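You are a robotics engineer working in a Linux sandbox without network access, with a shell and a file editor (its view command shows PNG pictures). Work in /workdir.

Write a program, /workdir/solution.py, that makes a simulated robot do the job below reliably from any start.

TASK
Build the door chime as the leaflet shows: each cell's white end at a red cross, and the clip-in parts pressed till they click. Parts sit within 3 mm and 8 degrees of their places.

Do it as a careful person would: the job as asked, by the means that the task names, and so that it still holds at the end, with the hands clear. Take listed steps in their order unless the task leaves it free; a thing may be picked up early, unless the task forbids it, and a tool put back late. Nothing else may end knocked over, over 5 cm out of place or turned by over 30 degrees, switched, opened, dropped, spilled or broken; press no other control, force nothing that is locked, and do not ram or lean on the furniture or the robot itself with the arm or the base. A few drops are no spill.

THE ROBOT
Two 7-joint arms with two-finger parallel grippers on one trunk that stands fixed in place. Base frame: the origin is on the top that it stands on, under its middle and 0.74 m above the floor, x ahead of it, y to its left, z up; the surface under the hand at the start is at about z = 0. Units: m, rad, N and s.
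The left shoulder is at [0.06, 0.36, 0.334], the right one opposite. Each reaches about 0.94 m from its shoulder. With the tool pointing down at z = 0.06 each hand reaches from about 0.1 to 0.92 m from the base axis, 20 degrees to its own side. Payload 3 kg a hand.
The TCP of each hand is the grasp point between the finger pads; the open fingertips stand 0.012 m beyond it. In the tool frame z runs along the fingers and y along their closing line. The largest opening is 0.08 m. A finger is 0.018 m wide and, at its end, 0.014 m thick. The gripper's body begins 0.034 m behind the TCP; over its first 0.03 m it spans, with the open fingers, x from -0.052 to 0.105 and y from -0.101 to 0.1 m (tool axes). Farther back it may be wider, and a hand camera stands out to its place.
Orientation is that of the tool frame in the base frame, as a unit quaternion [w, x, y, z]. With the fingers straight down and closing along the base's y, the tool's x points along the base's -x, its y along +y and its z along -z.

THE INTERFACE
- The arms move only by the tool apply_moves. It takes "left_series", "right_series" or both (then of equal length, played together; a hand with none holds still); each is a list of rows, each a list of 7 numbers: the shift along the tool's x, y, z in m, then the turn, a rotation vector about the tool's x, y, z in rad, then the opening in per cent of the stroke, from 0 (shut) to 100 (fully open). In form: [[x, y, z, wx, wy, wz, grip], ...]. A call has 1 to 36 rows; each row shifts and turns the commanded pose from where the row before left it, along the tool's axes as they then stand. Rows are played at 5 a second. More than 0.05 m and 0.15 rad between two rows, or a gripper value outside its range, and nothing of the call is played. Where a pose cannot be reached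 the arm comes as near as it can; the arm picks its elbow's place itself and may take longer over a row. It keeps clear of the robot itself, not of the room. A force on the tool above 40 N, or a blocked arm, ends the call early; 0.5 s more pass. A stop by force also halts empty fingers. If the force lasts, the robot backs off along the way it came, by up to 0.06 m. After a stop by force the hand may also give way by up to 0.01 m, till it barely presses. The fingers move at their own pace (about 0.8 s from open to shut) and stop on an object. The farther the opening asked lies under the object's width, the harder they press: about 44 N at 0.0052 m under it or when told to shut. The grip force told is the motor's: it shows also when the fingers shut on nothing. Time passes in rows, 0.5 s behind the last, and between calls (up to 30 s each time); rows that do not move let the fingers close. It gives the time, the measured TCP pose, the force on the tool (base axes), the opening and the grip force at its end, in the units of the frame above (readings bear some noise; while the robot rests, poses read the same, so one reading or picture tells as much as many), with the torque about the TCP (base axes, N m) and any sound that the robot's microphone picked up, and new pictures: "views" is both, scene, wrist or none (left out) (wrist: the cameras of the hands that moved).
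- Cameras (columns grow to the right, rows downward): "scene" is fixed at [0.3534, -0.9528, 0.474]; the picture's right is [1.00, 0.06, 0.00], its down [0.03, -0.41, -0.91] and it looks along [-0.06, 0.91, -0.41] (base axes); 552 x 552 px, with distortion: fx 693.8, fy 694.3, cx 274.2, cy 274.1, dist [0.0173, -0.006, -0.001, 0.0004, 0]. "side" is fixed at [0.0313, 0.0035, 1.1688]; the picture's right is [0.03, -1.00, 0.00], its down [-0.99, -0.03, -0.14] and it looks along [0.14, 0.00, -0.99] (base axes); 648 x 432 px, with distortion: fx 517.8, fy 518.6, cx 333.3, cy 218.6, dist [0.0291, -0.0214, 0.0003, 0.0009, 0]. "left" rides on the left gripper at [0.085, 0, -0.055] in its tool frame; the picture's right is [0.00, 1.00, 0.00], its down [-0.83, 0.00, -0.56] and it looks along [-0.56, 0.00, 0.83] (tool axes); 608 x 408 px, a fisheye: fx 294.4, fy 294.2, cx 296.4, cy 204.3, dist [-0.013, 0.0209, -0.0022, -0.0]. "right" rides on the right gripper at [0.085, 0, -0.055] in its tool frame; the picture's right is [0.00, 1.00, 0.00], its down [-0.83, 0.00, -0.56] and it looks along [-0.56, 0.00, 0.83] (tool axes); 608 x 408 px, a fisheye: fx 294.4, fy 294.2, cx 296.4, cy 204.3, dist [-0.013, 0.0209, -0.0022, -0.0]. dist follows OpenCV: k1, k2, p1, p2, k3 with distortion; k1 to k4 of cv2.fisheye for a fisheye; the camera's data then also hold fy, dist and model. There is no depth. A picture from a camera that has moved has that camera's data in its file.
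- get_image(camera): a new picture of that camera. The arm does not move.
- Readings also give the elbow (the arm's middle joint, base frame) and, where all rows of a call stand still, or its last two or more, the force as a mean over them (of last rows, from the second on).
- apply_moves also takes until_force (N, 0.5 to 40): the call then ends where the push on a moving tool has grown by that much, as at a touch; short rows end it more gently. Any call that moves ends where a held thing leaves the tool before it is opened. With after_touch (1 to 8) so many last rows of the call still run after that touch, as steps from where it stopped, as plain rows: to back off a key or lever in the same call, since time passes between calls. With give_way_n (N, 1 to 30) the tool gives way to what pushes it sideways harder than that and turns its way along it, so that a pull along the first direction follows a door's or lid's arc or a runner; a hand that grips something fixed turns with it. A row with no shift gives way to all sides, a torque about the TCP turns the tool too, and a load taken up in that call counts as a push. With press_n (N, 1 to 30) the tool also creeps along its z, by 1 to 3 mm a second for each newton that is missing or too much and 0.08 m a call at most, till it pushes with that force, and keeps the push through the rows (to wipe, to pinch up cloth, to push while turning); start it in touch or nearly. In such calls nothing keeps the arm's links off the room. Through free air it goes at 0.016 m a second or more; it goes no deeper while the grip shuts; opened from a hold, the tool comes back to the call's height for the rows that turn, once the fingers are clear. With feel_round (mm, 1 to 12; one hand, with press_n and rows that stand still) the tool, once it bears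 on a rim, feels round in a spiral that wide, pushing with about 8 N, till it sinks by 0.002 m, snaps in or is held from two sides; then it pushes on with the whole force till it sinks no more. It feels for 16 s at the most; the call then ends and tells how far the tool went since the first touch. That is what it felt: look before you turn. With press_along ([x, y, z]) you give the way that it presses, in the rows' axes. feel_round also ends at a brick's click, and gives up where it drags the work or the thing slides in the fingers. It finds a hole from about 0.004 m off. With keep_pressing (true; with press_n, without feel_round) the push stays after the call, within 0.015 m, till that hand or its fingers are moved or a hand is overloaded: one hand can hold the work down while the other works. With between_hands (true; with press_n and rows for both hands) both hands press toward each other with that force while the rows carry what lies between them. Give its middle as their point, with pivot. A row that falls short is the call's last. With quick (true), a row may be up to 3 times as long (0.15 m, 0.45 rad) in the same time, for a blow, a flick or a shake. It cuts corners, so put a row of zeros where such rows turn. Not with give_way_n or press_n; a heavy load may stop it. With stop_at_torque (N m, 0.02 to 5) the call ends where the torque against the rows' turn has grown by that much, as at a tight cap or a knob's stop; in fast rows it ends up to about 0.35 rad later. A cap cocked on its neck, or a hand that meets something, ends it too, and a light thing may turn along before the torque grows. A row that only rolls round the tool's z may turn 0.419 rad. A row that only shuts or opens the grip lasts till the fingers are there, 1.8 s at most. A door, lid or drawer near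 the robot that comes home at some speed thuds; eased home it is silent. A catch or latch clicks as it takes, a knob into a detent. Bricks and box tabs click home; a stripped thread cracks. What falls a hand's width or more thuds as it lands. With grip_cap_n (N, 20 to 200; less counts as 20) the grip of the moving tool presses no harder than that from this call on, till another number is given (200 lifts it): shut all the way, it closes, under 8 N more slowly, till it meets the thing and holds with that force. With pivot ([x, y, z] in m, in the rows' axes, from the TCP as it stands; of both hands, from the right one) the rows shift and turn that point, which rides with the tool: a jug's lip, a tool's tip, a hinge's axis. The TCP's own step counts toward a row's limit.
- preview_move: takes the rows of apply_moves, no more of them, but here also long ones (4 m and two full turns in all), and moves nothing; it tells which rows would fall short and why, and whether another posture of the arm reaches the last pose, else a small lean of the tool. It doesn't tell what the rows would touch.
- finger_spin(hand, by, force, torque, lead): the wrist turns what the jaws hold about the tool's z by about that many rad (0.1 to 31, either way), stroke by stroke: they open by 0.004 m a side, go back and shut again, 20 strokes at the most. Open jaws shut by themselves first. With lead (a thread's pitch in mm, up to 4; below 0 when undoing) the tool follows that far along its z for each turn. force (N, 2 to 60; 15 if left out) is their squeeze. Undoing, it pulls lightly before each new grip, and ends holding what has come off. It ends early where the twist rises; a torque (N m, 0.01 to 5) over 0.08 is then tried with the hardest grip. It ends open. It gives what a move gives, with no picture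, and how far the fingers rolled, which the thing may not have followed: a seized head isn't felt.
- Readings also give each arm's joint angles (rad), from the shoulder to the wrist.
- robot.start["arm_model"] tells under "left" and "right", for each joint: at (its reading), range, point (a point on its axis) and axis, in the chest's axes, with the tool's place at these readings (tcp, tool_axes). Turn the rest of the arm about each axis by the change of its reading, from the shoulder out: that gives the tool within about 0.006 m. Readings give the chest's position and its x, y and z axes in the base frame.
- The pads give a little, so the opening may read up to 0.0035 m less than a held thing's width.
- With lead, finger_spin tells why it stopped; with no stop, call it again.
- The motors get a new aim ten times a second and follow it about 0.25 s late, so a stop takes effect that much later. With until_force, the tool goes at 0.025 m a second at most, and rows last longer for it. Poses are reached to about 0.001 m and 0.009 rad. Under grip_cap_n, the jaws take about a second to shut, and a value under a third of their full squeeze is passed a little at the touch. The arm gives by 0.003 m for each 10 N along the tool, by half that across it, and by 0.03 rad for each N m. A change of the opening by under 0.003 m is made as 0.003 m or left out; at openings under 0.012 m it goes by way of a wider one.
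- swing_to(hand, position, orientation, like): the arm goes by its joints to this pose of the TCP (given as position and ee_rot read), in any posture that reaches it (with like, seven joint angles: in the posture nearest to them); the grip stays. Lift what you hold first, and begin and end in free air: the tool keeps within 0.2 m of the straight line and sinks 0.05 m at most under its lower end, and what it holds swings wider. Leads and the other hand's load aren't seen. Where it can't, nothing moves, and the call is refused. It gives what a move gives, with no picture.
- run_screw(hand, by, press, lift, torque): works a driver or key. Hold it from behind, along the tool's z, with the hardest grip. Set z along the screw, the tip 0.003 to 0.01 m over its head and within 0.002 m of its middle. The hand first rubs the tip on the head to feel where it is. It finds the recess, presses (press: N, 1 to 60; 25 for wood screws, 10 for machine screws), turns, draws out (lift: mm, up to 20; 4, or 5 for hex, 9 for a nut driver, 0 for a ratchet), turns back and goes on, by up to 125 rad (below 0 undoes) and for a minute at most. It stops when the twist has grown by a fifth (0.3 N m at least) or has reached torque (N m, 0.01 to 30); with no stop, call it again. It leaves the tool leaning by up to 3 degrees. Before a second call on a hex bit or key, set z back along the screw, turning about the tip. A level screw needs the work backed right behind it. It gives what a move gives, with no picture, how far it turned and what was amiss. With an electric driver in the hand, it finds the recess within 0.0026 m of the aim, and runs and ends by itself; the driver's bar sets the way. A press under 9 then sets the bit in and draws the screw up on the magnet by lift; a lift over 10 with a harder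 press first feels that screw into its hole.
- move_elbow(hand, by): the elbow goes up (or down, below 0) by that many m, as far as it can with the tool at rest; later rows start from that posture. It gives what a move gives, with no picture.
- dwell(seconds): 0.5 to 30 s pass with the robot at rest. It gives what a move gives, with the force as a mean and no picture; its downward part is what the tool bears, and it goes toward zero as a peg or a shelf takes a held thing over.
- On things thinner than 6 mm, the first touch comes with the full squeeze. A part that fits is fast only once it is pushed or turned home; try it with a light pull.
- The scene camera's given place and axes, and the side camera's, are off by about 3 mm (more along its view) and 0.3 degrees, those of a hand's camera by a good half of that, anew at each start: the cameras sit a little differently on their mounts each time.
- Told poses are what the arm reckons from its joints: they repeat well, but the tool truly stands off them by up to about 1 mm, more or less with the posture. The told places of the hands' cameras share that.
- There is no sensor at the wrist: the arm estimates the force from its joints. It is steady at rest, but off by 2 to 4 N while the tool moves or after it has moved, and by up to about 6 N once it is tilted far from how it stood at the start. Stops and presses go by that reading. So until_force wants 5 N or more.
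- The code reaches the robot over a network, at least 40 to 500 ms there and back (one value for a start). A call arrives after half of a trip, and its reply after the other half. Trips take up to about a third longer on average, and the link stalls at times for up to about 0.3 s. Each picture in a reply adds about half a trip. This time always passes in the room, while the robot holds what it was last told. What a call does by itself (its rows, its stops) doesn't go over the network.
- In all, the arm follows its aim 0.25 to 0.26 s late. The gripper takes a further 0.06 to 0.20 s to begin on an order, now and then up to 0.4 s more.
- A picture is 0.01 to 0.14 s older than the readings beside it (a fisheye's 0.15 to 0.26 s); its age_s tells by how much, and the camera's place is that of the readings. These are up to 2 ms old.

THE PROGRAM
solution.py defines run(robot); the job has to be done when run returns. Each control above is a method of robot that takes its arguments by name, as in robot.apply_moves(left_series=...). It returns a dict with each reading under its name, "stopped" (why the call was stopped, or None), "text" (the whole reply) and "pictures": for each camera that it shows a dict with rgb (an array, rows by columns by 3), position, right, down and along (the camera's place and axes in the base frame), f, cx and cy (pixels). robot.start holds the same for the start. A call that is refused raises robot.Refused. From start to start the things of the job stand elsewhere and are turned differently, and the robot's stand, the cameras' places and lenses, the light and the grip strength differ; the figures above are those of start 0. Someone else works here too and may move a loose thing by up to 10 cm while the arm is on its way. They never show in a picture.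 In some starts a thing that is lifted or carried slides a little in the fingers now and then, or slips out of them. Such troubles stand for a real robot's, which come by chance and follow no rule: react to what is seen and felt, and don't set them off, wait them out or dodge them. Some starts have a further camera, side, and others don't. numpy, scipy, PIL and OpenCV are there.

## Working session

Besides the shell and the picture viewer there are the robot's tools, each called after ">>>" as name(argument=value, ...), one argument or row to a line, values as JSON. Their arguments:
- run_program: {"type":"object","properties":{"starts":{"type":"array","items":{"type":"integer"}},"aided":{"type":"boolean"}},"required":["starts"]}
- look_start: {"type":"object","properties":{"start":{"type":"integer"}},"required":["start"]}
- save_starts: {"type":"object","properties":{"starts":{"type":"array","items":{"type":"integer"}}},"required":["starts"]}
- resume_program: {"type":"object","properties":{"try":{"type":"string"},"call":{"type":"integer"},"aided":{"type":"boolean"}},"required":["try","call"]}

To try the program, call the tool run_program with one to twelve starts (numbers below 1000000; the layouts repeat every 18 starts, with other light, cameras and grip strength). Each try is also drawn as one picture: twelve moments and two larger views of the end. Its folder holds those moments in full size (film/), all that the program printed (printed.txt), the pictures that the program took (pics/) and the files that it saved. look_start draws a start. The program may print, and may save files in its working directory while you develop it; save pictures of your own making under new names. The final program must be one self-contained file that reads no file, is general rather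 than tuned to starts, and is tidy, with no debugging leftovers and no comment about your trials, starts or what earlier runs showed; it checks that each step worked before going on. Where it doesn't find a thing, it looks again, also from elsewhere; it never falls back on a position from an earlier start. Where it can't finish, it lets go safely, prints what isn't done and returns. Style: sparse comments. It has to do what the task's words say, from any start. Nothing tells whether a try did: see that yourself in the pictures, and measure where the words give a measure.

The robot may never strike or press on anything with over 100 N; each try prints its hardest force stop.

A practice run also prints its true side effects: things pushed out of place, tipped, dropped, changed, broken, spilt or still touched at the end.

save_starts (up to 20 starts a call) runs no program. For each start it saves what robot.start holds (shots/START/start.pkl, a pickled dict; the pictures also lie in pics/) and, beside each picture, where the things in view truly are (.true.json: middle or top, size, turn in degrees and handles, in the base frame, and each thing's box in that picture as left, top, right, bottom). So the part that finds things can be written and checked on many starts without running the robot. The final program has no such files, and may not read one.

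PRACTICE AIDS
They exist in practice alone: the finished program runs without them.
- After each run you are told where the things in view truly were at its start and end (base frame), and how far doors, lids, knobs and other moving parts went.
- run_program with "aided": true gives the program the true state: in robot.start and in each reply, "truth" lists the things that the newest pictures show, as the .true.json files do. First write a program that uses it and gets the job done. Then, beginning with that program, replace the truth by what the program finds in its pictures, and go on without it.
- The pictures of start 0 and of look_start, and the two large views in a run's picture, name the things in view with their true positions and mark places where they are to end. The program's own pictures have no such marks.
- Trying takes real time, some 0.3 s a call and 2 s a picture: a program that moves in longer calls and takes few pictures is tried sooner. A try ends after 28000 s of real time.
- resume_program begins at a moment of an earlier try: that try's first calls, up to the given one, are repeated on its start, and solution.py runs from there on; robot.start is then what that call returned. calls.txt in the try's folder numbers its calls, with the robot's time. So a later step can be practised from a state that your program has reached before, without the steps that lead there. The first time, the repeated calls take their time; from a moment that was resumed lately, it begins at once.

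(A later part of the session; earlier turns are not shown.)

>>> run_program(
  starts=[114,115,116,117,118,119,120,121,122,123,124,125],
)

```text
start 114: the program ran to its end; ended at 1134 s after 420 calls; force stops 4, the hardest at 42 N; side effects: none; picture: runs/027_start114/film.png
truly, at the start (base frame, m): long tone bar middle [0.4, 0.305, 0.019], turned -90.0 degrees; short tone bar middle [0.45, 0.305, 0.019], turned -90.0 degrees; chime cell middle [0.422, -0.197, 0.017], turned 180.0 degrees; chime cell middle [0.422, -0.283, 0.017], turned 180.0 degrees; bar mount middle [0.431, 0.165, 0.008], turned -176.0 degrees; bar mount middle [0.428, 0.079, 0.008], turned 131.0 degrees; bar mount middle [0.32, 0.238, 0.008], turned 15.0 degrees; bar mount middle [0.482, 0.118, 0.008], turned 71.0 degrees; long resonator middle [0.229, 0.361, 0.01], turned 113.0 degrees; short resonator middle [0.342, 0.304, 0.01], turned -105.0 degrees; striker coil middle [0.217, -0.202, 0.012], turned -121.0 degrees; striker coil middle [0.277, -0.361, 0.012], turned -3.0 degrees; terminal block middle [0.473, -0.084, 0.007], turned 57.0 degrees; cell strap middle [0.498, -0.211, 0.006], turned 176.0 degrees; door chime leaflet middle [0.624, 0.009, 0.133], turned -89.0 degrees
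truly, at the end (base frame, m): long tone bar middle [0.243, 0.018, 0.031], turned 90.0 degrees; short tone bar middle [0.343, 0.019, 0.031], turned 90.0 degrees; chime cell middle [0.315, -0.065, 0.02], turned -179.0 degrees; chime cell middle [0.273, -0.065, 0.02], turned 1.0 degrees; bar mount middle [0.243, -0.037, 0.019], turned -89.0 degrees; bar mount middle [0.343, -0.028, 0.019], turned -90.0 degrees; bar mount middle [0.343, 0.065, 0.019], turned -90.0 degrees; bar mount middle [0.243, 0.073, 0.019], turned 91.0 degrees; long resonator middle [0.217, 0.018, 0.024], turned -89.0 degrees; short resonator middle [0.37, 0.019, 0.024], turned -90.0 degrees; striker coil middle [0.293, 0.097, 0.024], turned -90.0 degrees; striker coil middle [0.293, 0.045, 0.024], turned -90.0 degrees; terminal block middle [0.293, -0.001, 0.018], turned -90.0 degrees; cell strap middle [0.294, -0.065, 0.04], turned 91.0 degrees
the left arm stopped: stopped in row 1 (left hand): the force on the tool passed its limit at 40 N (the readings are from after the stop); the commanded pose is now the measured one; trying again
The door chime is built.

start 115: the program ran to its end; ended at 882 s after 286 calls; force stops 0; side effects: chime long box on the floor; picture: runs/027_start115/film.png
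truly, at the start (base frame, m): long tone bar middle [0.45, 0.205, 0.019], turned -90.0 degrees; short tone bar middle [0.5, 0.205, 0.019], turned -90.0 degrees; chime cell middle [0.472, -0.297, 0.017], turned 180.0 degrees; chime cell middle [0.472, -0.383, 0.017], turned 180.0 degrees; bar mount middle [0.364, 0.266, 0.008], turned -38.0 degrees; bar mount middle [0.304, 0.239, 0.008], turned 92.0 degrees; bar mount middle [0.318, 0.297, 0.008], turned -99.0 degrees; bar mount middle [0.399, 0.31, 0.008], turned -33.0 degrees; long resonator middle [0.172, 0.204, 0.01], turned -34.0 degrees; short resonator middle [0.36, 0.136, 0.01], turned -154.0 degrees; striker coil middle [0.525, -0.208, 0.012], turned -21.0 degrees; striker coil middle [0.425, -0.536, 0.012], turned -91.0 degrees; terminal block middle [0.209, -0.158, 0.007], turned 33.0 degrees; cell strap middle [0.365, -0.32, 0.006], turned 111.0 degrees; door chime leaflet middle [0.679, -0.119, 0.133], turned -90.0 degrees; chime back plate middle [0.345, -0.08, 0.022], turned -90.0 degrees
truly, at the end (base frame, m): long tone bar middle [0.45, 0.205, 0.019], turned -90.0 degrees; short tone bar middle [0.5, 0.205, 0.019], turned -90.0 degrees; chime cell middle [0.365, -0.163, 0.02], turned -180.0 degrees; chime cell middle [0.324, -0.163, 0.02], turned 0.0 degrees; bar mount middle [0.364, 0.266, 0.008], turned -38.0 degrees; bar mount middle [0.304, 0.239, 0.008], turned 92.0 degrees; bar mount middle [0.318, 0.297, 0.008], turned -99.0 degrees; bar mount middle [0.399, 0.31, 0.008], turned -33.0 degrees; long resonator middle [0.327, -0.905, -0.73], turned -66.0 degrees; short resonator middle [0.36, 0.136, 0.01], turned -154.0 degrees; striker coil middle [0.345, -0.054, 0.024], turned -90.0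 degrees; striker coil middle [0.345, -0.002, 0.024], turned 90.0 degrees; terminal block middle [0.345, -0.1, 0.018], turned -90.0 degrees; cell strap middle [0.345, -0.164, 0.04], turned -90.0 degrees
the right arm stopped: stopped in row 17 (right hand): the held thing left the tool; the commanded pose is now the measured one; trying again
the right arm stopped: stopped (right hand): the held thing left the tool; the commanded pose is now the measured one; trying again
no long resonator is to be seen; trying again
the short resonator is not where it was; trying again
no camera can be brought there; trying again
no camera can be brought there; trying again
no camera can be brought there; trying again
no camera can be brought there; trying again
no camera can be brought there; trying again
no camera can be brought there; trying again
no camera can be brought there; trying again
no camera can be brought there; trying again
no camera can be brought there; trying again
no camera can be brought there; trying again
no camera can be brought there; trying again
no camera can be brought there; trying again
Stopped, as no camera can be brought there. Not fitted: long resonator, short resonator, bar mount, bar mount, bar mount, bar mount, long tone bar, short tone bar.

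start 116: the program ran to its end; ended at 1458 s after 566 calls; force stops 0; side effects: none; picture: runs/027_start116/film.png
truly, at the start (base frame, m): long tone bar middle [0.4, 0.155, 0.019], turned -90.0 degrees; short tone bar middle [0.45, 0.155, 0.019], turned -90.0 degrees; chime cell middle [0.422, -0.347, 0.017], turned 180.0 degrees; chime cell middle [0.422, -0.433, 0.017], turned 180.0 degrees; bar mount middle [0.436, -0.101, 0.008], turned 14.0 degrees; bar mount middle [0.484, -0.018, 0.008], turned -65.0 degrees; bar mount middle [0.559, 0.165, 0.008], turned -21.0 degrees; bar mount middle [0.249, 0.185, 0.008], turned -163.0 degrees; long resonator middle [0.216, 0.087, 0.01], turned -64.0 degrees; short resonator middle [0.302, 0.093, 0.01], turned -103.0 degrees; striker coil middle [0.48, -0.418, 0.012], turned 7.0 degrees; striker coil middle [0.132, -0.469, 0.012], turned -81.0 degrees; terminal block middle [0.307, -0.352, 0.007], turned 150.0 degrees; cell strap middle [0.231, -0.457, 0.006], turned -80.0 degrees; door chime leaflet middle [0.631, -0.141, 0.133], turned -95.0 degrees; chime back plate middle [0.295, -0.13, 0.022], turned -90.0 degrees
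truly, at the end (base frame, m): long tone bar middle [0.246, -0.129, 0.031], turned 89.0 degrees; short tone bar middle [0.345, -0.132, 0.031], turned 89.0 degrees; chime cell middle [0.273, -0.213, 0.02], turned -1.0 degrees; chime cell middle [0.315, -0.214, 0.02], turned 179.0 degrees; bar mount middle [0.244, -0.185, 0.019], turned -91.0 degrees; bar mount middle [0.247, -0.075, 0.019], turned 89.0 degrees; bar mount middle [0.346, -0.085, 0.019], turned 89.0 degrees; bar mount middle [0.344, -0.179, 0.019], turned -91.0 degrees; long resonator middle [0.219, -0.129, 0.024], turned -91.0 degrees; short resonator middle [0.372, -0.133, 0.024], turned -91.0 degrees; striker coil middle [0.297, -0.052, 0.024], turned -92.0 degrees; striker coil middle [0.296, -0.104, 0.024], turned -91.0 degrees; terminal block middle [0.295, -0.15, 0.018], turned -91.0 degrees; cell strap middle [0.294, -0.214, 0.04], turned 89.0 degrees
the coil met something on its way down; trying again
the right arm stopped: stopped in row 5 (right hand): the held thing left the tool; the commanded pose is now the measured one; trying again
the right arm stopped: stopped in row 13 (right hand): the held thing left the tool; the commanded pose is now the measured one; trying again
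the left arm stopped: stopped in row 22 (left hand): the held thing left the tool; the commanded pose is now the measured one; trying again
the bar mount has slid in the fingers; trying again
the bar mount did not come along; trying again
the long tone bar did not come along; trying again
The door chime is built.

start 117: the program ran to its end; ended at 1360 s after 467 calls; force stops 1, the hardest at 40 N; side effects: none; picture: runs/027_start117/film.png
truly, at the start (base frame, m): long tone bar middle [0.45, 0.255, 0.019], turned -90.0 degrees; short tone bar middle [0.5, 0.255, 0.019], turned -90.0 degrees; chime cell middle [0.472, -0.247, 0.017], turned 180.0 degrees; chime cell middle [0.472, -0.333, 0.017], turned 180.0 degrees; bar mount middle [0.58, 0.291, 0.008], turned 117.0 degrees; bar mount middle [0.405, 0.172, 0.008], turned 109.0 degrees; bar mount middle [0.504, 0.079, 0.008], turned -30.0 degrees; bar mount middle [0.21, 0.051, 0.008], turned -26.0 degrees; long resonator middle [0.219, 0.296, 0.01], turned -88.0 degrees; short resonator middle [0.328, 0.271, 0.01], turned 175.0 degrees; striker coil middle [0.318, -0.365, 0.012], turned -87.0 degrees; striker coil middle [0.31, -0.498, 0.012], turned 103.0 degrees; terminal block middle [0.499, -0.097, 0.007], turned -61.0 degrees; cell strap middle [0.399, -0.23, 0.006], turned -122.0 degrees; door chime leaflet middle [0.669, -0.059, 0.133], turned -81.0 degrees; chime back plate middle [0.345, -0.03, 0.022], turned -90.0 degrees
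truly, at the end (base frame, m): long tone bar middle [0.291, -0.031, 0.031], turned 90.0 degrees; short tone bar middle [0.39, -0.03, 0.031], turned 90.0 degrees; chime cell middle [0.363, -0.113, 0.02], turned -180.0 degrees; chime cell middle [0.32, -0.113, 0.02], turned 0.0 degrees; bar mount middle [0.39, 0.017, 0.019], turned -90.0 degrees; bar mount middle [0.291, -0.086, 0.019], turned -90.0 degrees; bar mount middle [0.391, -0.077, 0.019], turned -90.0 degrees; bar mount middle [0.29, 0.025, 0.019], turned 90.0 degrees; long resonator middle [0.264, -0.03, 0.024], turned -90.0 degrees; short resonator middle [0.417, -0.03, 0.024], turned 90.0 degrees; striker coil middle [0.34, -0.003, 0.024], turned 90.0 degrees; striker coil middle [0.34, 0.049, 0.024], turned -90.0 degrees; terminal block middle [0.341, -0.049, 0.018], turned -89.0 degrees; cell strap middle [0.341, -0.113, 0.04], turned 90.0 degrees
the right arm stopped: stopped in row 9 (right hand): the held thing left the tool; the commanded pose is now the measured one; trying again
the terminal block is not where it was; trying again
the cell has slid in the fingers; trying again
the long resonator met something on its way down; trying again
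the left arm stopped: stopped in row 31 (left hand): the held thing left the tool; the commanded pose is now the measured one; trying again
the bar mount has slid in the fingers; trying again
the left arm stopped: stopped in row 5 (left hand): the held thing left the tool; the commanded pose is now the measured one; trying again
the left arm stopped: stopped in row 20 (left hand): the held thing left the tool; the commanded pose is now the measured one; trying again
The door chime is built.

start 118: the program ran to its end; ended at 1324 s after 514 calls; force stops 1, the hardest at 40 N; side effects: none; picture: runs/027_start118/film.png
truly, at the start (base frame, m): long tone bar middle [0.35, 0.255, 0.019], turned -90.0 degrees; short tone bar middle [0.4, 0.255, 0.019], turned -90.0 degrees; chime cell middle [0.372, -0.247, 0.017], turned 180.0 degrees; chime cell middle [0.372, -0.333, 0.017], turned 180.0 degrees; bar mount middle [0.266, 0.147, 0.008], turned 18.0 degrees; bar mount middle [0.38, 0.388, 0.008], turned 6.0 degrees; bar mount middle [0.093, 0.065, 0.008], turned 126.0 degrees; bar mount middle [0.128, 0.194, 0.008], turned -15.0 degrees; long resonator middle [0.525, 0.304, 0.01], turned -121.0 degrees; short resonator middle [0.22, 0.286, 0.01], turned -61.0 degrees; striker coil middle [0.237, -0.412, 0.012], turned -175.0 degrees; striker coil middle [0.446, -0.4, 0.012], turned -4.0 degrees; terminal block middle [0.335, -0.408, 0.007], turned 4.0 degrees; cell strap middle [0.421, -0.158, 0.006], turned -94.0 degrees; door chime leaflet middle [0.583, -0.107, 0.133], turned -85.0 degrees; tape measure middle [0.62, -0.61, 0.033], turned -75.0 degrees
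truly, at the end (base frame, m): long tone bar middle [0.195, -0.03, 0.031], turned 90.0 degrees; short tone bar middle [0.295, -0.031, 0.031], turned 90.0 degrees; chime cell middle [0.265, -0.113, 0.02], turned 0.0 degrees; chime cell middle [0.224, -0.113, 0.02], turned 0.0 degrees; bar mount middle [0.195, 0.025, 0.019], turned 91.0 degrees; bar mount middle [0.295, 0.017, 0.019], turned -90.0 degrees; bar mount middle [0.195, -0.085, 0.019], turned -90.0 degrees; bar mount middle [0.295, -0.077, 0.019], turned 90.0 degrees; long resonator middle [0.169, -0.03, 0.024], turned 90.0 degrees; short resonator middle [0.322, -0.03, 0.024], turned -90.0 degrees; striker coil middle [0.245, -0.003, 0.024], turned -90.0 degrees; striker coil middle [0.245, 0.049, 0.024], turned -90.0 degrees; terminal block middle [0.245, -0.049, 0.018], turned -90.0 degrees; cell strap middle [0.245, -0.113, 0.04], turned 90.0 degrees
the right arm stopped: stopped in row 10 (right hand): the held thing left the tool; the commanded pose is now the measured one; trying again
the right arm stopped: stopped in row 18 (right hand): the held thing left the tool; the commanded pose is now the measured one; trying again
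the fingers did not get the bar mount; trying again
the bar mount has slid in the fingers; trying again
The door chime is built.

start 119: the program ran to its end; ended at 1165 s after 428 calls; force stops 1, the hardest at 51 N; side effects: none; picture: runs/027_start119/film.png
truly, at the start (base frame, m): long tone bar middle [0.45, 0.155, 0.019], turned -90.0 degrees; short tone bar middle [0.5, 0.155, 0.019], turned -90.0 degrees; chime cell middle [0.472, -0.347, 0.017], turned 180.0 degrees; chime cell middle [0.472, -0.433, 0.017], turned 180.0 degrees; bar mount middle [0.301, 0.191, 0.008], turned -90.0 degrees; bar mount middle [0.253, 0.061, 0.008], turned -20.0 degrees; bar mount middle [0.318, 0.274, 0.008], turned -122.0 degrees; bar mount middle [0.415, 0.356, 0.008], turned 132.0 degrees; long resonator middle [0.382, 0.198, 0.01], turned 102.0 degrees; short resonator middle [0.583, 0.198, 0.01], turned -123.0 degrees; striker coil middle [0.511, -0.188, 0.012], turned 5.0 degrees; striker coil middle [0.218, -0.423, 0.012], turned -74.0 degrees; terminal block middle [0.531, -0.29, 0.007], turned -148.0 degrees; cell strap middle [0.217, -0.528, 0.006], turned -47.0 degrees; chime back plate middle [0.345, -0.13, 0.022], turned -90.0 degrees; door chime leaflet middle [0.684, -0.089, 0.133], turned -91.0 degrees
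truly, at the end (base frame, m): long tone bar middle [0.298, -0.133, 0.031], turned 90.0 degrees; short tone bar middle [0.398, -0.133, 0.031], turned 90.0 degrees; chime cell middle [0.328, -0.215, 0.02], turned 180.0 degrees; chime cell middle [0.368, -0.216, 0.02], turned -180.0 degrees; bar mount middle [0.298, -0.077, 0.019], turned 90.0 degrees; bar mount middle [0.298, -0.188, 0.019], turned -90.0 degrees; bar mount middle [0.398, -0.179, 0.019], turned -90.0 degrees; bar mount middle [0.398, -0.086, 0.019], turned -90.0 degrees; long resonator middle [0.271, -0.132, 0.024], turned -90.0 degrees; short resonator middle [0.424, -0.132, 0.024], turned -90.0 degrees; striker coil middle [0.348, -0.053, 0.024], turned -90.0 degrees; striker coil middle [0.348, -0.105, 0.024], turned -90.0 degrees; terminal block middle [0.348, -0.152, 0.018], turned -90.0 degrees; cell strap middle [0.348, -0.215, 0.04], turned 90.0 degrees
The door chime is built.

start 120: the program ran to its end; ended at 1063 s after 408 calls; force stops 2, the hardest at 40 N; side effects: none; picture: runs/027_start120/film.png
truly, at the start (base frame, m): long tone bar middle [0.45, 0.205, 0.019], turned -90.0 degrees; short tone bar middle [0.5, 0.205, 0.019], turned -90.0 degrees; chime cell middle [0.472, -0.297, 0.017], turned 180.0 degrees; chime cell middle [0.472, -0.383, 0.017], turned 180.0 degrees; bar mount middle [0.335, 0.25, 0.008], turned 165.0 degrees; bar mount middle [0.251, 0.289, 0.008], turned -4.0 degrees; bar mount middle [0.546, 0.114, 0.008], turned -3.0 degrees; bar mount middle [0.4, 0.121, 0.008], turned -141.0 degrees; long resonator middle [0.514, 0.049, 0.01], turned -175.0 degrees; short resonator middle [0.271, 0.197, 0.01], turned -93.0 degrees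; striker coil middle [0.59, -0.341, 0.012], turned -84.0 degrees; striker coil middle [0.389, -0.397, 0.012], turned 156.0 degrees; terminal block middle [0.517, -0.208, 0.007], turned -168.0 degrees; cell strap middle [0.549, -0.431, 0.006], turned 88.0 degrees; door chime leaflet middle [0.687, -0.077, 0.133], turned -94.0 degrees; chime back plate middle [0.345, -0.08, 0.022], turned -90.0 degrees
truly, at the end (base frame, m): long tone bar middle [0.296, -0.078, 0.031], turned 90.0 degrees; short tone bar middle [0.396, -0.078, 0.031], turned -90.0 degrees; chime cell middle [0.367, -0.162, 0.02], turned -180.0 degrees; chime cell middle [0.324, -0.162, 0.02], turned 0.0 degrees; bar mount middle [0.396, -0.032, 0.019], turned -90.0 degrees; bar mount middle [0.396, -0.126, 0.019], turned -90.0 degrees; bar mount middle [0.296, -0.023, 0.019], turned 90.0 degrees; bar mount middle [0.296, -0.134, 0.019], turned -90.0 degrees; long resonator middle [0.269, -0.078, 0.024], turned -90.0 degrees; short resonator middle [0.422, -0.079, 0.024], turned -90.0 degrees; striker coil middle [0.346, -0.052, 0.024], turned -90.0 degrees; striker coil middle [0.346, 0.0, 0.024], turned -90.0 degrees; terminal block middle [0.346, -0.098, 0.018], turned -90.0 degrees; cell strap middle [0.346, -0.162, 0.04], turned -90.0 degrees
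the coil is not where it was; trying again
the long resonator did not come along; trying again
the right arm stopped: stopped in row 22 (right hand): the held thing left the tool; the commanded pose is now the measured one; trying again
the right arm stopped: stopped in row 6 (right hand): the held thing left the tool; the commanded pose is now the measured one; trying again
the right arm stopped: stopped in row 7 (right hand): the held thing left the tool; the commanded pose is now the measured one; trying again
the left arm stopped: stopped in row 11 (left hand): the held thing left the tool; the commanded pose is now the measured one; trying again
The door chime is built.

start 121: the program ran to its end; ended at 1287 s after 445 calls; force stops 1, the hardest at 48 N; side effects: none; picture: runs/027_start121/film.png
truly, at the start (base frame, m): long tone bar middle [0.45, 0.205, 0.019], turned -90.0 degrees; short tone bar middle [0.5, 0.205, 0.019], turned -90.0 degrees; chime cell middle [0.472, -0.297, 0.017], turned 180.0 degrees; chime cell middle [0.472, -0.383, 0.017], turned 180.0 degrees; bar mount middle [0.33, 0.239, 0.008], turned -97.0 degrees; bar mount middle [0.555, 0.266, 0.008], turned -16.0 degrees; bar mount middle [0.401, 0.317, 0.008], turned 155.0 degrees; bar mount middle [0.587, 0.152, 0.008], turned 143.0 degrees; long resonator middle [0.334, 0.109, 0.01], turned 26.0 degrees; short resonator middle [0.243, 0.269, 0.01], turned -60.0 degrees; striker coil middle [0.426, -0.567, 0.012], turned -154.0 degrees; striker coil middle [0.505, -0.109, 0.012], turned -138.0 degrees; terminal block middle [0.376, -0.412, 0.007], turned 175.0 degrees; cell strap middle [0.551, -0.395, 0.006], turned 113.0 degrees; door chime leaflet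 middle [0.664, -0.105, 0.133], turned -91.0 degrees; chime back plate middle [0.345, -0.08, 0.022], turned -90.0 degrees
truly, at the end (base frame, m): long tone bar middle [0.294, -0.082, 0.031], turned 90.0 degrees; short tone bar middle [0.394, -0.081, 0.031], turned 90.0 degrees; chime cell middle [0.366, -0.164, 0.02], turned 180.0 degrees; chime cell middle [0.322, -0.163, 0.02], turned 0.0 degrees; bar mount middle [0.394, -0.128, 0.019], turned -90.0 degrees; bar mount middle [0.294, -0.136, 0.019], turned -90.0 degrees; bar mount middle [0.294, -0.026, 0.019], turned 90.0 degrees; bar mount middle [0.394, -0.034, 0.019], turned -90.0 degrees; long resonator middle [0.268, -0.081, 0.024], turned -90.0 degrees; short resonator middle [0.421, -0.081, 0.024], turned -90.0 degrees; striker coil middle [0.345, -0.002, 0.024], turned 90.0 degrees; striker coil middle [0.344, -0.054, 0.024], turned -90.0 degrees; terminal block middle [0.344, -0.1, 0.018], turned -90.0 degrees; cell strap middle [0.344, -0.164, 0.04], turned -90.0 degrees
the right arm stopped: stopped in row 8 (right hand): the held thing left the tool; the commanded pose is now the measured one; trying again
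the right arm stopped: stopped in row 8 (right hand): the held thing left the tool; the commanded pose is now the measured one; trying again
the coil is not where it was; trying again
The door chime is built.

start 122: the program ran to its end; ended at 955 s after 347 calls; force stops 2, the hardest at 46 N; side effects: none; picture: runs/027_start122/film.png
truly, at the start (base frame, m): long tone bar middle [0.45, 0.305, 0.019], turned -90.0 degrees; short tone bar middle [0.5, 0.305, 0.019], turned -90.0 degrees; chime cell middle [0.472, -0.197, 0.017], turned 180.0 degrees; chime cell middle [0.472, -0.283, 0.017], turned 180.0 degrees; bar mount middle [0.511, 0.099, 0.008], turned 35.0 degrees; bar mount middle [0.234, 0.18, 0.008], turned 8.0 degrees; bar mount middle [0.248, 0.317, 0.008], turned -178.0 degrees; bar mount middle [0.3, 0.326, 0.008], turned -134.0 degrees; long resonator middle [0.633, 0.331, 0.01], turned -48.0 degrees; short resonator middle [0.34, 0.246, 0.01], turned 71.0 degrees; striker coil middle [0.384, -0.31, 0.012], turned 108.0 degrees; striker coil middle [0.565, -0.321, 0.012], turned 26.0 degrees; terminal block middle [0.153, -0.091, 0.007], turned -148.0 degrees; cell strap middle [0.553, -0.007, 0.006], turned 167.0 degrees; door chime leaflet middle [0.698, 0.05, 0.133], turned -93.0 degrees; chime back plate middle [0.345, 0.02, 0.022], turned -90.0 degrees
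truly, at the end (base frame, m): long tone bar middle [0.294, 0.019, 0.031], turned 90.0 degrees; short tone bar middle [0.394, 0.019, 0.031], turned 90.0 degrees; chime cell middle [0.323, -0.064, 0.02], turned 0.0 degrees; chime cell middle [0.365, -0.065, 0.02], turned 180.0 degrees; bar mount middle [0.294, 0.074, 0.019], turned 90.0 degrees; bar mount middle [0.294, -0.036, 0.019], turned -90.0 degrees; bar mount middle [0.394, 0.066, 0.019], turned -90.0 degrees; bar mount middle [0.394, -0.028, 0.019], turned -90.0 degrees; long resonator middle [0.268, 0.019, 0.024], turned -90.0 degrees; short resonator middle [0.421, 0.019, 0.024], turned -90.0 degrees; striker coil middle [0.344, 0.046, 0.024], turned -90.0 degrees; striker coil middle [0.344, 0.098, 0.024], turned -90.0 degrees; terminal block middle [0.344, 0.0, 0.018], turned -90.0 degrees; cell strap middle [0.344, -0.064, 0.04], turned -90.0 degrees
The door chime is built.

start 123: the program ran to its end; ended at 1006 s after 378 calls; force stops 1, the hardest at 42 N; side effects: none; picture: runs/027_start123/film.png
truly, at the start (base frame, m): long tone bar middle [0.45, 0.305, 0.019], turned -90.0 degrees; short tone bar middle [0.5, 0.305, 0.019], turned -90.0 degrees; chime cell middle [0.472, -0.197, 0.017], turned 180.0 degrees; chime cell middle [0.472, -0.283, 0.017], turned 180.0 degrees; bar mount middle [0.532, 0.201, 0.008], turned -19.0 degrees; bar mount middle [0.362, 0.238, 0.008], turned 90.0 degrees; bar mount middle [0.664, 0.246, 0.008], turned 154.0 degrees; bar mount middle [0.398, 0.194, 0.008], turned 146.0 degrees; long resonator middle [0.271, 0.317, 0.01], turned 64.0 degrees; short resonator middle [0.366, 0.337, 0.01], turned 115.0 degrees; striker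 coil middle [0.62, -0.296, 0.012], turned 141.0 degrees; striker coil middle [0.518, -0.08, 0.012], turned 143.0 degrees; terminal block middle [0.396, -0.276, 0.007], turned -92.0 degrees; cell strap middle [0.382, -0.402, 0.006], turned -73.0 degrees; door chime leaflet middle [0.686, -0.023, 0.133], turned -92.0 degrees; tape measure middle [0.72, -0.56, 0.033], turned -75.0 degrees
truly, at the end (base frame, m): long tone bar middle [0.295, 0.016, 0.031], turned 89.0 degrees; short tone bar middle [0.395, 0.016, 0.031], turned 89.0 degrees; chime cell middle [0.322, -0.067, 0.02], turned 0.0 degrees; chime cell middle [0.366, -0.067, 0.02], turned -180.0 degrees; bar mount middle [0.296, 0.072, 0.019], turned 89.0 degrees; bar mount middle [0.395, -0.031, 0.019], turned -91.0 degrees; bar mount middle [0.396, 0.062, 0.019], turned -91.0 degrees; bar mount middle [0.295, -0.039, 0.019], turned -91.0 degrees; long resonator middle [0.269, 0.017, 0.024], turned -91.0 degrees; short resonator middle [0.422, 0.015, 0.024], turned -90.0 degrees; striker coil middle [0.346, 0.043, 0.024], turned -90.0 degrees; striker coil middle [0.346, 0.095, 0.024], turned -90.0 degrees; terminal block middle [0.345, -0.003, 0.018], turned -90.0 degrees; cell strap middle [0.345, -0.067, 0.04], turned 90.0 degrees
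The door chime is built.

start 124: the program ran to its end; ended at 1034 s after 432 calls; force stops 1, the hardest at 41 N; side effects: none; picture: runs/027_start124/film.png
truly, at the start (base frame, m): long tone bar middle [0.4, 0.255, 0.019], turned -90.0 degrees; short tone bar middle [0.45, 0.255, 0.019], turned -90.0 degrees; chime cell middle [0.422, -0.247, 0.017], turned 180.0 degrees; chime cell middle [0.422, -0.333, 0.017], turned 180.0 degrees; bar mount middle [0.162, 0.202, 0.008], turned 41.0 degrees; bar mount middle [0.447, 0.07, 0.008], turned -76.0 degrees; bar mount middle [0.355, 0.358, 0.008], turned -14.0 degrees; bar mount middle [0.145, 0.251, 0.008], turned 71.0 degrees; long resonator middle [0.279, 0.289, 0.01], turned 115.0 degrees; short resonator middle [0.185, 0.144, 0.01], turned 10.0 degrees; striker coil middle [0.099, -0.159, 0.012], turned -38.0 degrees; striker coil middle [0.315, -0.408, 0.012], turned -157.0 degrees; terminal block middle [0.442, -0.153, 0.007], turned -114.0 degrees; cell strap middle [0.27, -0.254, 0.006], turned -61.0 degrees; door chime leaflet middle [0.643, -0.062, 0.133], turned -90.0 degrees; chime back plate middle [0.295, -0.03, 0.022], turned -90.0 degrees
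truly, at the end (base frame, m): long tone bar middle [0.246, -0.033, 0.031], turned 91.0 degrees; short tone bar middle [0.346, -0.031, 0.031], turned 91.0 degrees; chime cell middle [0.318, -0.114, 0.02], turned -179.0 degrees; chime cell middle [0.275, -0.114, 0.02], turned 1.0 degrees; bar mount middle [0.246, -0.087, 0.019], turned -90.0 degrees; bar mount middle [0.245, 0.023, 0.019], turned 91.0 degrees; bar mount middle [0.346, -0.078, 0.019], turned -89.0 degrees; bar mount middle [0.345, 0.016, 0.019], turned -89.0 degrees; long resonator middle [0.219, -0.033, 0.024], turned -89.0 degrees; short resonator middle [0.372, -0.031, 0.024], turned -89.0 degrees; striker coil middle [0.295, -0.005, 0.024], turned -89.0 degrees; striker coil middle [0.295, 0.047, 0.024], turned -89.0 degrees; terminal block middle [0.296, -0.051, 0.018], turned -89.0 degrees; cell strap middle [0.296, -0.115, 0.04], turned 91.0 degrees
The door chime is built.

start 125: the program ran to its end; ended at 920 s after 351 calls; force stops 0; side effects: none; picture: runs/027_start125/film.png
truly, at the start (base frame, m): long tone bar middle [0.45, 0.255, 0.019], turned -90.0 degrees; short tone bar middle [0.5, 0.255, 0.019], turned -90.0 degrees; chime cell middle [0.472, -0.247, 0.017], turned 180.0 degrees; chime cell middle [0.472, -0.333, 0.017], turned 180.0 degrees; bar mount middle [0.543, 0.303, 0.008], turned -70.0 degrees; bar mount middle [0.165, 0.006, 0.008], turned -46.0 degrees; bar mount middle [0.217, 0.203, 0.008], turned -25.0 degrees; bar mount middle [0.55, 0.124, 0.008], turned 58.0 degrees; long resonator middle [0.53, -0.003, 0.01], turned 31.0 degrees; short resonator middle [0.339, 0.165, 0.01], turned 18.0 degrees; striker coil middle [0.582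, -0.379, 0.012], turned 37.0 degrees; striker coil middle [0.607, -0.263, 0.012], turned 73.0 degrees; terminal block middle [0.5, -0.151, 0.007], turned -70.0 degrees; cell strap middle [0.207, -0.296, 0.006], turned 26.0 degrees; door chime leaflet middle [0.701, -0.008, 0.133], turned -91.0 degrees; chime back plate middle [0.345, -0.03, 0.022], turned -90.0 degrees
truly, at the end (base frame, m): long tone bar middle [0.291, -0.029, 0.031], turned 89.0 degrees; short tone bar middle [0.391, -0.03, 0.031], turned 89.0 degrees; chime cell middle [0.362, -0.114, 0.02], turned 180.0 degrees; chime cell middle [0.32, -0.113, 0.02], turned -2.0 degrees; bar mount middle [0.291, -0.085, 0.019], turned -91.0 degrees; bar mount middle [0.292, 0.026, 0.019], turned 90.0 degrees; bar mount middle [0.392, 0.016, 0.019], turned -90.0 degrees; bar mount middle [0.391, -0.077, 0.019], turned -90.0 degrees; long resonator middle [0.265, -0.029, 0.024], turned -91.0 degrees; short resonator middle [0.418, -0.031, 0.024], turned -91.0 degrees; striker coil middle [0.342, 0.049, 0.024], turned -91.0 degrees; striker coil middle [0.342, -0.003, 0.024], turned -90.0 degrees; terminal block middle [0.341, -0.049, 0.018], turned -91.0 degrees; cell strap middle [0.34, -0.113, 0.04], turned -90.0 degrees
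The door chime is built.
```

```bash
cd /workdir && n=$(grep -n "long resonator" runs/027_start115/log.txt | head -1 | cut -d: -f1); tail -n +$((n-3)) runs/027_start115/log.txt | sed -e 's/; the commanded[^[]*//' -e 's/ real [0-9]* cpu [0-9]*//' | cut -c1-220 | head -150
```

```text
 470.9    stop: None | heard: snap | F [-2.9, 9.7, 34.1] z 48.0 w 17.4
 470.9 push 37 [-0.0 -0.2 -0.9 mm | -0.1 -0.0 0.0 deg] True
 488.6   [v055] right
 488.6 inspect long resonator <long resonator (0 1 0) 0.863 0.401 0.133 False>
 488.6 move long resonator right (172.6 204.1 10.1 mm) (0 1 0) -> (401.5 -605.3 42.0 mm) (1 0 0) False False
 495.9   [v056] right
 495.9 locate [0.5 -0.6 0.0 mm | -0.0 0.0 -0.3 deg] 0.805
 499.3 at part [0.4 -0.1 -0.6 mm | -0.3 -0.1 0.2 deg]
 500.5 width -0.0004
 512.6    stop: stopped (right hand): the held thing left the tool[2.7, -0.1, -1.0] z 189.5 w 0.0
 512.6     ! swing_clear raised the right arm stopped: stopped (right hand): the held thing left the tool
 512.6     noway goals 22 [-2.52, 0.96, 1.48, -2.71, -0.04, 2.74, 1.47] (417.0 -608.6 189.5 mm)
 512.6     ! travel raised the right arm stopped: stopped (right hand): the held thing left the tool
 512.6 PRINT the right arm stopped: stopped (right hand): the held thing left the tool
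 513.6    stop: None | heard: thud | F [2.3, -0.5, -0.8] z 189.3 w 0.0
 515.2   [v057] right
 524.4   [v058] right
 526.4   [v059] right
 530.5   [v060] right
 532.7   [v061] right
 538.5   [v062] left
 548.9   [v063] right
 559.9   [v064] right
 564.3   [v065] right
 575.3   [v066] right
 591.3   [v067] left
 603.0   [v068] left
 605.1   [v069] left
 611.1   [v070] left
 613.1   [v071] left
 615.2   [v072] left
 621.3   [v073] left
 633.8   [v074] right
 643.8   [v075] right
 649.5   [v076] right
 652.3   [v077] right
 654.6   [v078] right
 654.6     ! search raised no long resonator is to be seen
 654.6 PRINT no long resonator is to be seen; trying again
 665.0   [v079] left
 665.0 inspect short resonator <short resonator (0 1 0) 0.911 0.293 0.108 False>
 678.7   [v080] right
 678.7 inspect short resonator None
 687.8   [v081] right
 687.8 inspect short resonator None
 699.0   [v082] right
 699.0 inspect short resonator None
 699.0 PRINT the short resonator is not where it was; trying again
 711.4   [v083] right
 719.6   [v084] right
 725.7   [v085] right
 734.8   [v086] right
 742.0   [v087] right
 754.1   [v088] left
 763.1   [v089] right
 768.2   [v090] right
 773.5   [v091] right
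 792.7   [v092] left
 796.4   [v093] left
 799.8   [v094] left
 803.4   [v095] left
 807.7   [v096] left
 810.1   [v097] left
 812.2   [v098] left
 820.9   [v099] left
 820.9 inspect long resonator None
 820.9     ! look raised no camera can be brought there
 820.9 PRINT no camera can be brought there; trying again
 825.4   [v100] left
 825.4 inspect long resonator None
 825.4     ! look raised no camera can be brought there
 825.4 PRINT no camera can be brought there; trying again
 830.0   [v101] left
 830.0 inspect long resonator None
 830.0     ! look raised no camera can be brought there
 830.0 PRINT no camera can be brought there; trying again
 833.9   [v102] left
 833.9 inspect long resonator None
 833.9     ! look raised no camera can be brought there
 833.9 PRINT no camera can be brought there; trying again
 837.7   [v103] left
 837.7 inspect long resonator None
 837.7     ! look raised no camera can be brought there
 837.7 PRINT no camera can be brought there; trying again
 841.4   [v104] left
 841.4 inspect long resonator None
 841.4     ! look raised no camera can be brought there
 841.4 PRINT no camera can be brought there; trying again
 845.1   [v105] left
 845.1 inspect long resonator None
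 845.1     ! look raised no camera can be brought there
 845.1 PRINT no camera can be brought there; trying again
 848.9   [v106] left
 848.9 inspect long resonator None
 848.9     ! look raised no camera can be brought there
 848.9 PRINT no camera can be brought there; trying again
 852.8   [v107] left
 852.8 inspect long resonator None
 852.8     ! look raised no camera can be brought there
 852.8 PRINT no camera can be brought there; trying again
 857.3   [v108] left
 857.3 inspect long resonator None
 857.3     ! look raised no camera can be brought there
 857.3 PRINT no camera can be brought there; trying again
 861.9   [v109] left
 861.9 inspect long resonator None
 861.9     ! look raised no camera can be brought there
 861.9 PRINT no camera can be brought there; trying again
 866.4   [v110] left
 866.4 inspect long resonator None
 866.4     ! look raised no camera can be brought there
 866.4 PRINT no camera can be brought there; trying again
 866.4 PRINT Stopped, as no camera can be brought there. Not fitted: long resonator, short resonator, bar mount, bar mount, bar mount, bar mount, long tone bar, short tone bar.
```

View /workdir/runs/027_start115/film.png

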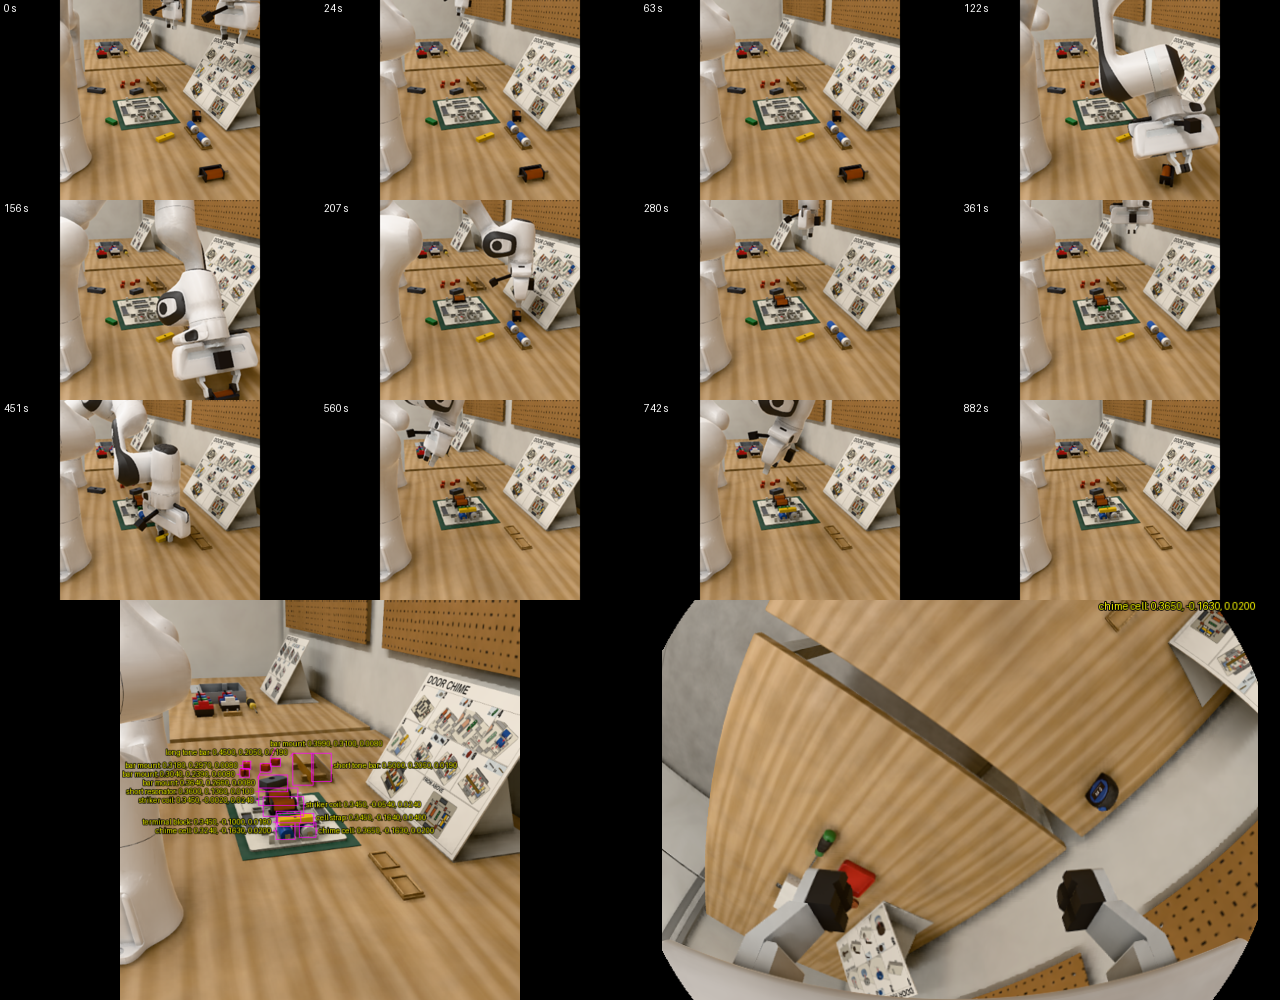

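```bash
cd /workdir && cat > dr.py <<'EOF'
"""drops: where the hand stopped, and where the part was picked next"""
import re,glob,sys,pickle,numpy as np
for d in sorted(sum([glob.glob(f'runs/{r}_start*') for r in sys.argv[1:]],[])):
    L=open(d+'/log.txt').read().split('\n'); mv=None
    for i,l in enumerate(L):
        m=re.search(r' move (.*?) (left|right) \((\S+) (\S+) (\S+) mm\).*-> \((\S+) (\S+) (\S+) mm\)',l)
        if m: mv=m
        if 'stop:' in l and 'left the tool' in l:
            z=re.search(r' z (\S+)',l)[1]; row=re.search(r'in row (\d+)',l)
            nx=next((n for n in (re.search(r' move (.*?) (left|right) \((\S+) (\S+) (\S+) mm\) (\(.*?\))',x) for x in L[i:]) if n and n[1]==mv[1]),None)
            a=np.array([float(mv[k]) for k in (3,4)]); b=np.array([float(mv[k]) for k in (6,7)])
            s=''
            if nx:
                c=np.array([float(nx[3]),float(nx[4])]); t=np.clip((c-a)@(b-a)/((b-a)@(b-a)+1e-9),0,1); s='found %s off-line %.0f t %.2f dt %.0f'%(c.round(),np.linalg.norm(a+t*(b-a)-c),t,float(nx.string.split()[0])-float(l.split()[0]))
            print(d[5:],l.split()[0],mv[1],'row' if row else 'SWING','z',z,a.round(),'->',b.round(),s)
EOF
python dr.py 022 025 026 027; export OMP_NUM_THREADS=1; python rp.py runs/027_start115 55
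```

```text
022_start59 152.6 coil SWING z 140.0 [269. -61.] -> [345. 299.] found [146. 124.] off-line 158 t 0.42 dt 64
022_start59 356.3 coil row z 49.1 [250. -60.] -> [345. 299.] found [344. 276.] off-line 5 t 0.94 dt 28
022_start59 451.0 coil row z 74.3 [270. -60.] -> [345. 298.] found [221. -61.] off-line 49 t 0.00 dt 6
022_start59 480.4 coil row z 78.1 [221. -61.] -> [250. -60.] found [261.  26.] off-line 87 t 1.00 dt 6
022_start59 1035.3 bar mount SWING z 185.7 [498. 296.] -> [320. 706.] found [502. 348.] off-line 25 t 0.10 dt 4
022_start70 138.7 coil row z 75.7 [ 450. -540.] -> [295.  50.] found [ 418. -380.] off-line 10 t 0.27 dt 6
022_start70 259.9 coil SWING z 101.1 [470. 481.] -> [470. 480.] found [539. 565.] off-line 109 t 0.00 dt 9
022_start70 527.4 long resonator SWING z 151.2 [470. 481.] -> [470. 480.] found [411. 472.] off-line 60 t 1.00 dt 14
022_start70 985.7 long tone bar row z 91.1 [398. 255.] -> [244. -30.] found [359. 207.] off-line 12 t 0.19 dt 22
022_start70 1055.2 long tone bar row z 81.0 [364. 201.] -> [244. -30.] found [360. 204.] off-line 4 t 0.00 dt 16
022_start71 310.4 terminal block row z 93.5 [ 450. -540.] -> [344. -50.] found [ 441. -484.] off-line 4 t 0.11 dt 11
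025_start102 220.3 coil row z 103.9 [ 450. -559.] -> [345. -53.] found [ 439. -211.] off-line 60 t 0.66 dt 8
025_start102 286.7 coil row z 86.3 [ 430. -580.] -> [345. -53.] found [ 495. -640.] off-line 88 t 0.00 dt 9
025_start102 323.1 coil row z 75.1 [ 429. -580.] -> [ 330. -360.] found [ 405. -598.] off-line 31 t 0.00 dt 11
025_start102 442.4 terminal block row z 87.7 [ 450. -560.] -> [345. -98.] found [ 443. -524.] off-line 1 t 0.08 dt 6
025_start102 721.9 long resonator row z 64.0 [513.  49.] -> [ 450. -577.] found [ 479. -245.] off-line 4 t 0.47 dt 7
025_start102 751.5 long resonator row z 153.5 [ 479. -245.] -> [530. -37.] found [ 498. -233.] off-line 16 t 0.08 dt 13
025_start102 843.1 long resonator SWING z 204.4 [ 429. -580.] -> [267. -80.] found [ 484. -572.] off-line 55 t 0.00 dt 6
025_start102 900.3 long resonator row z 76.6 [ 430. -579.] -> [267. -80.] found [ 429. -568.] off-line 3 t 0.02 dt 18
025_start102 1023.7 short resonator row z 69.0 [471. 440.] -> [422. -79.] 
025_start103 530.0 long resonator SWING z 141.9 [ 390. -639.] -> [269. -79.] found [ 341. -452.] off-line 9 t 0.34 dt 6
025_start103 688.5 short resonator row z 77.0 [490. 440.] -> [422. -80.] found [489. 441.] off-line 1 t 0.00 dt 13
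025_start103 1020.3 bar mount row z 99.7 [587. 152.] -> [296. 210.] found [545. 159.] off-line 2 t 0.14 dt 18
025_start103 1193.9 short tone bar row z 85.6 [500. 206.] -> [396. -80.] found [500. 205.] off-line 0 t 0.00 dt 27
025_start104 647.2 short resonator row z 72.0 [ 470. -460.] -> [ 470. -480.] found [ 379. -471.] off-line 91 t 0.54 dt 8
025_start104 836.5 bar mount row z 76.7 [449. 540.] -> [296.  74.] found [374. 417.] off-line 33 t 0.29 dt 6
025_start106 167.6 coil row z 79.1 [ 451. -540.] -> [295.  49.] found [318. -38.] off-line 0 t 0.85 dt 8
025_start106 550.2 long resonator row z 65.5 [291. 354.] -> [275. 208.] found [289. 352.] off-line 2 t 0.01 dt 21
025_start106 607.4 long resonator row z 73.9 [ 449. -541.] -> [ 433. -540.] found [ 449. -544.] off-line 4 t 0.00 dt 6
025_start109 215.2 coil SWING z 122.8 [270. -60.] -> [345. 247.] found [326.  82.] off-line 21 t 0.48 dt 13
025_start109 512.1 strap row z 173.4 [555. -81.] -> [345. 137.] found [446. -51.] off-line 58 t 0.32 dt 17
025_start109 553.5 strap row z 73.4 [446. -51.] -> [ 470. -260.] found [441. -68.] off-line 7 t 0.08 dt 7
026_start102 379.9 strap row z 72.0 [ 549. -432.] -> [ 345. -160.] found [ 531. -407.] off-line 1 t 0.09 dt 6
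026_start102 449.9 strap row z 89.1 [532. -40.] -> [ 344. -160.] found [ 455. -113.] off-line 21 t 0.47 dt 15
027_start115 122.0 coil row z 79.2 [ 425. -537.] -> [ 410. -620.] found [ 411. -538.] off-line 14 t 0.04 dt 7
027_start115 512.6 long resonator SWING z 189.5 [173. 204.] -> [ 402. -605.] 
027_start116 791.3 short resonator row z 160.4 [ 410. -620.] -> [ 372. -133.] found [ 434. -616.] off-line 24 t 0.00 dt 6
027_start116 960.6 bar mount row z 65.2 [484. -18.] -> [ 410. -632.] found [ 445. -267.] off-line 9 t 0.41 dt 8
027_start116 992.0 bar mount row z 90.9 [ 445. -267.] -> [500. 386.] found [526. 180.] off-line 43 t 0.69 dt 5
027_start116 1216.7 bar mount row z 70.4 [250. 160.] -> [ 344. -179.] found [251. 161.] off-line 1 t 0.00 dt 6
027_start116 1310.5 long tone bar row z 85.4 [400. 157.] -> [ 245. -130.] found [399. 154.] off-line 0 t 0.01 dt 27
027_start117 243.6 coil row z 113.7 [ 450. -541.] -> [344.  -3.] found [ 321. -346.] off-line 89 t 0.39 dt 13
027_start117 708.8 short resonator row z 88.6 [328. 271.] -> [470. 500.] found [489. 498.] off-line 19 t 1.00 dt 27
027_start117 950.4 bar mount row z 72.3 [470. 500.] -> [293.  25.] found [453. 471.] off-line 6 t 0.06 dt 21
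027_start117 1099.3 bar mount row z 69.0 [504.  79.] -> [480. 494.] found [467. 477.] off-line 14 t 0.96 dt 6
027_start118 207.9 coil row z 79.4 [ 239. -412.] -> [ 464. -532.] found [ 436. -533.] off-line 14 t 0.90 dt 6
027_start118 677.2 short resonator row z 80.4 [ 470. -481.] -> [323. -32.] found [ 380. -110.] off-line 30 t 0.81 dt 16
027_start120 393.1 long resonator row z 67.0 [ 450. -560.] -> [ 433. -560.] found [ 459. -560.] off-line 9 t 0.00 dt 9
027_start120 435.0 long resonator row z 81.4 [ 451. -560.] -> [ 430. -580.] found [ 470. -572.] off-line 23 t 0.00 dt 12
027_start120 716.8 bar mount row z 170.1 [330. 140.] -> [ 430. -580.] found [251. 288.] off-line 168 t 0.00 dt 11
027_start120 760.4 bar mount row z 80.5 [330. 140.] -> [ 430. -580.] found [422.  90.] off-line 84 t 0.09 dt 14
027_start120 964.4 short tone bar row z 97.0 [500. 205.] -> [396. -78.] found [461.  88.] off-line 4 t 0.41 dt 11
027_start121 145.4 coil row z 105.0 [ 391. -639.] -> [345.  -1.] found [ 382. -676.] off-line 38 t 0.00 dt 6
027_start121 197.7 coil row z 156.6 [ 390. -640.] -> [345.  -1.] found [ 361. -545.] off-line 22 t 0.15 dt 11
long tone bar [450. 206.  19.] [0. 0. 1.] 89.99999999999999
short tone bar [500. 204.  19.] [0. 0. 1.] 89.99999999999999
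bar mount [305. 238.   8.] [1. 0. 0.] 38.76990563448915
bar mount [365. 266.   8.] [1. 0. 0.] -141.8320357362428
bar mount [319. 297.   8.] [1. 0. 0.] -59.27424975656644
bar mount [400. 310.   8.] [1. 0. 0.] -24.205141889142457
short resonator [361. 136.  10.] [0. 1. 0.] -153.39203867078083
long resonator [173. 203.  10.] [0. 1. 0.] -34.03511354760369
clutter [[ 367. -804.   42.]] [[339.  28.  42.]]
clutter [[132.18 651.16  54.9 ]] [[ 36.6  104.15  54.9 ]]
clutter [[285. 640.  36.]] [[24. 45. 36.]]
clutter [[439.79 642.86  39.37]] [[104.06  26.25  39.37]]
clutter [[622. 644.  39.]] [[82. 26. 39.]]
clutter [[ 734.  -649.    34.5]] [[23.  38.  34.5]]
spots [[470.0, 440.0], [350.0, 480.0], [590.0, 400.0], [230.0, 140.0], [410.0, -620.0], [650.0, 280.0], [330.0, -340.0], [110.0, -140.0]]
True ('right', array([ 401.5 , -605.28,   42.  ]), False) seatings [('right', array([0., 1., 0.])), ('right', array([0., 1., 0.])), ('left', array([0., 1., 0.])), ('left', array([0., 1., 0.])), ('right', array([-0., -1., -0.])), ('right', array([-0., -1., -0.])), ('left', array([-0., -1., -0.])), ('left', array([-0., -1., -0.]))] 63 12 0.9475468639999995
spots [[470.0, 440.0], [350.0, 480.0], [590.0, 400.0], [230.0, 140.0], [410.0, -620.0], [650.0, 280.0], [330.0, -340.0], [110.0, -140.0]]
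False ('right', array([213., 140.,  42.]), False) seatings [('right', array([0., 1., 0.])), ('right', array([0., 1., 0.])), ('left', array([0., 1., 0.])), ('left', array([0., 1., 0.])), ('right', array([-0., -1., -0.])), ('right', array([-0., -1., -0.])), ('left', array([-0., -1., -0.])), ('left', array([-0., -1., -0.]))] 42 11 0.4464229639999999
```

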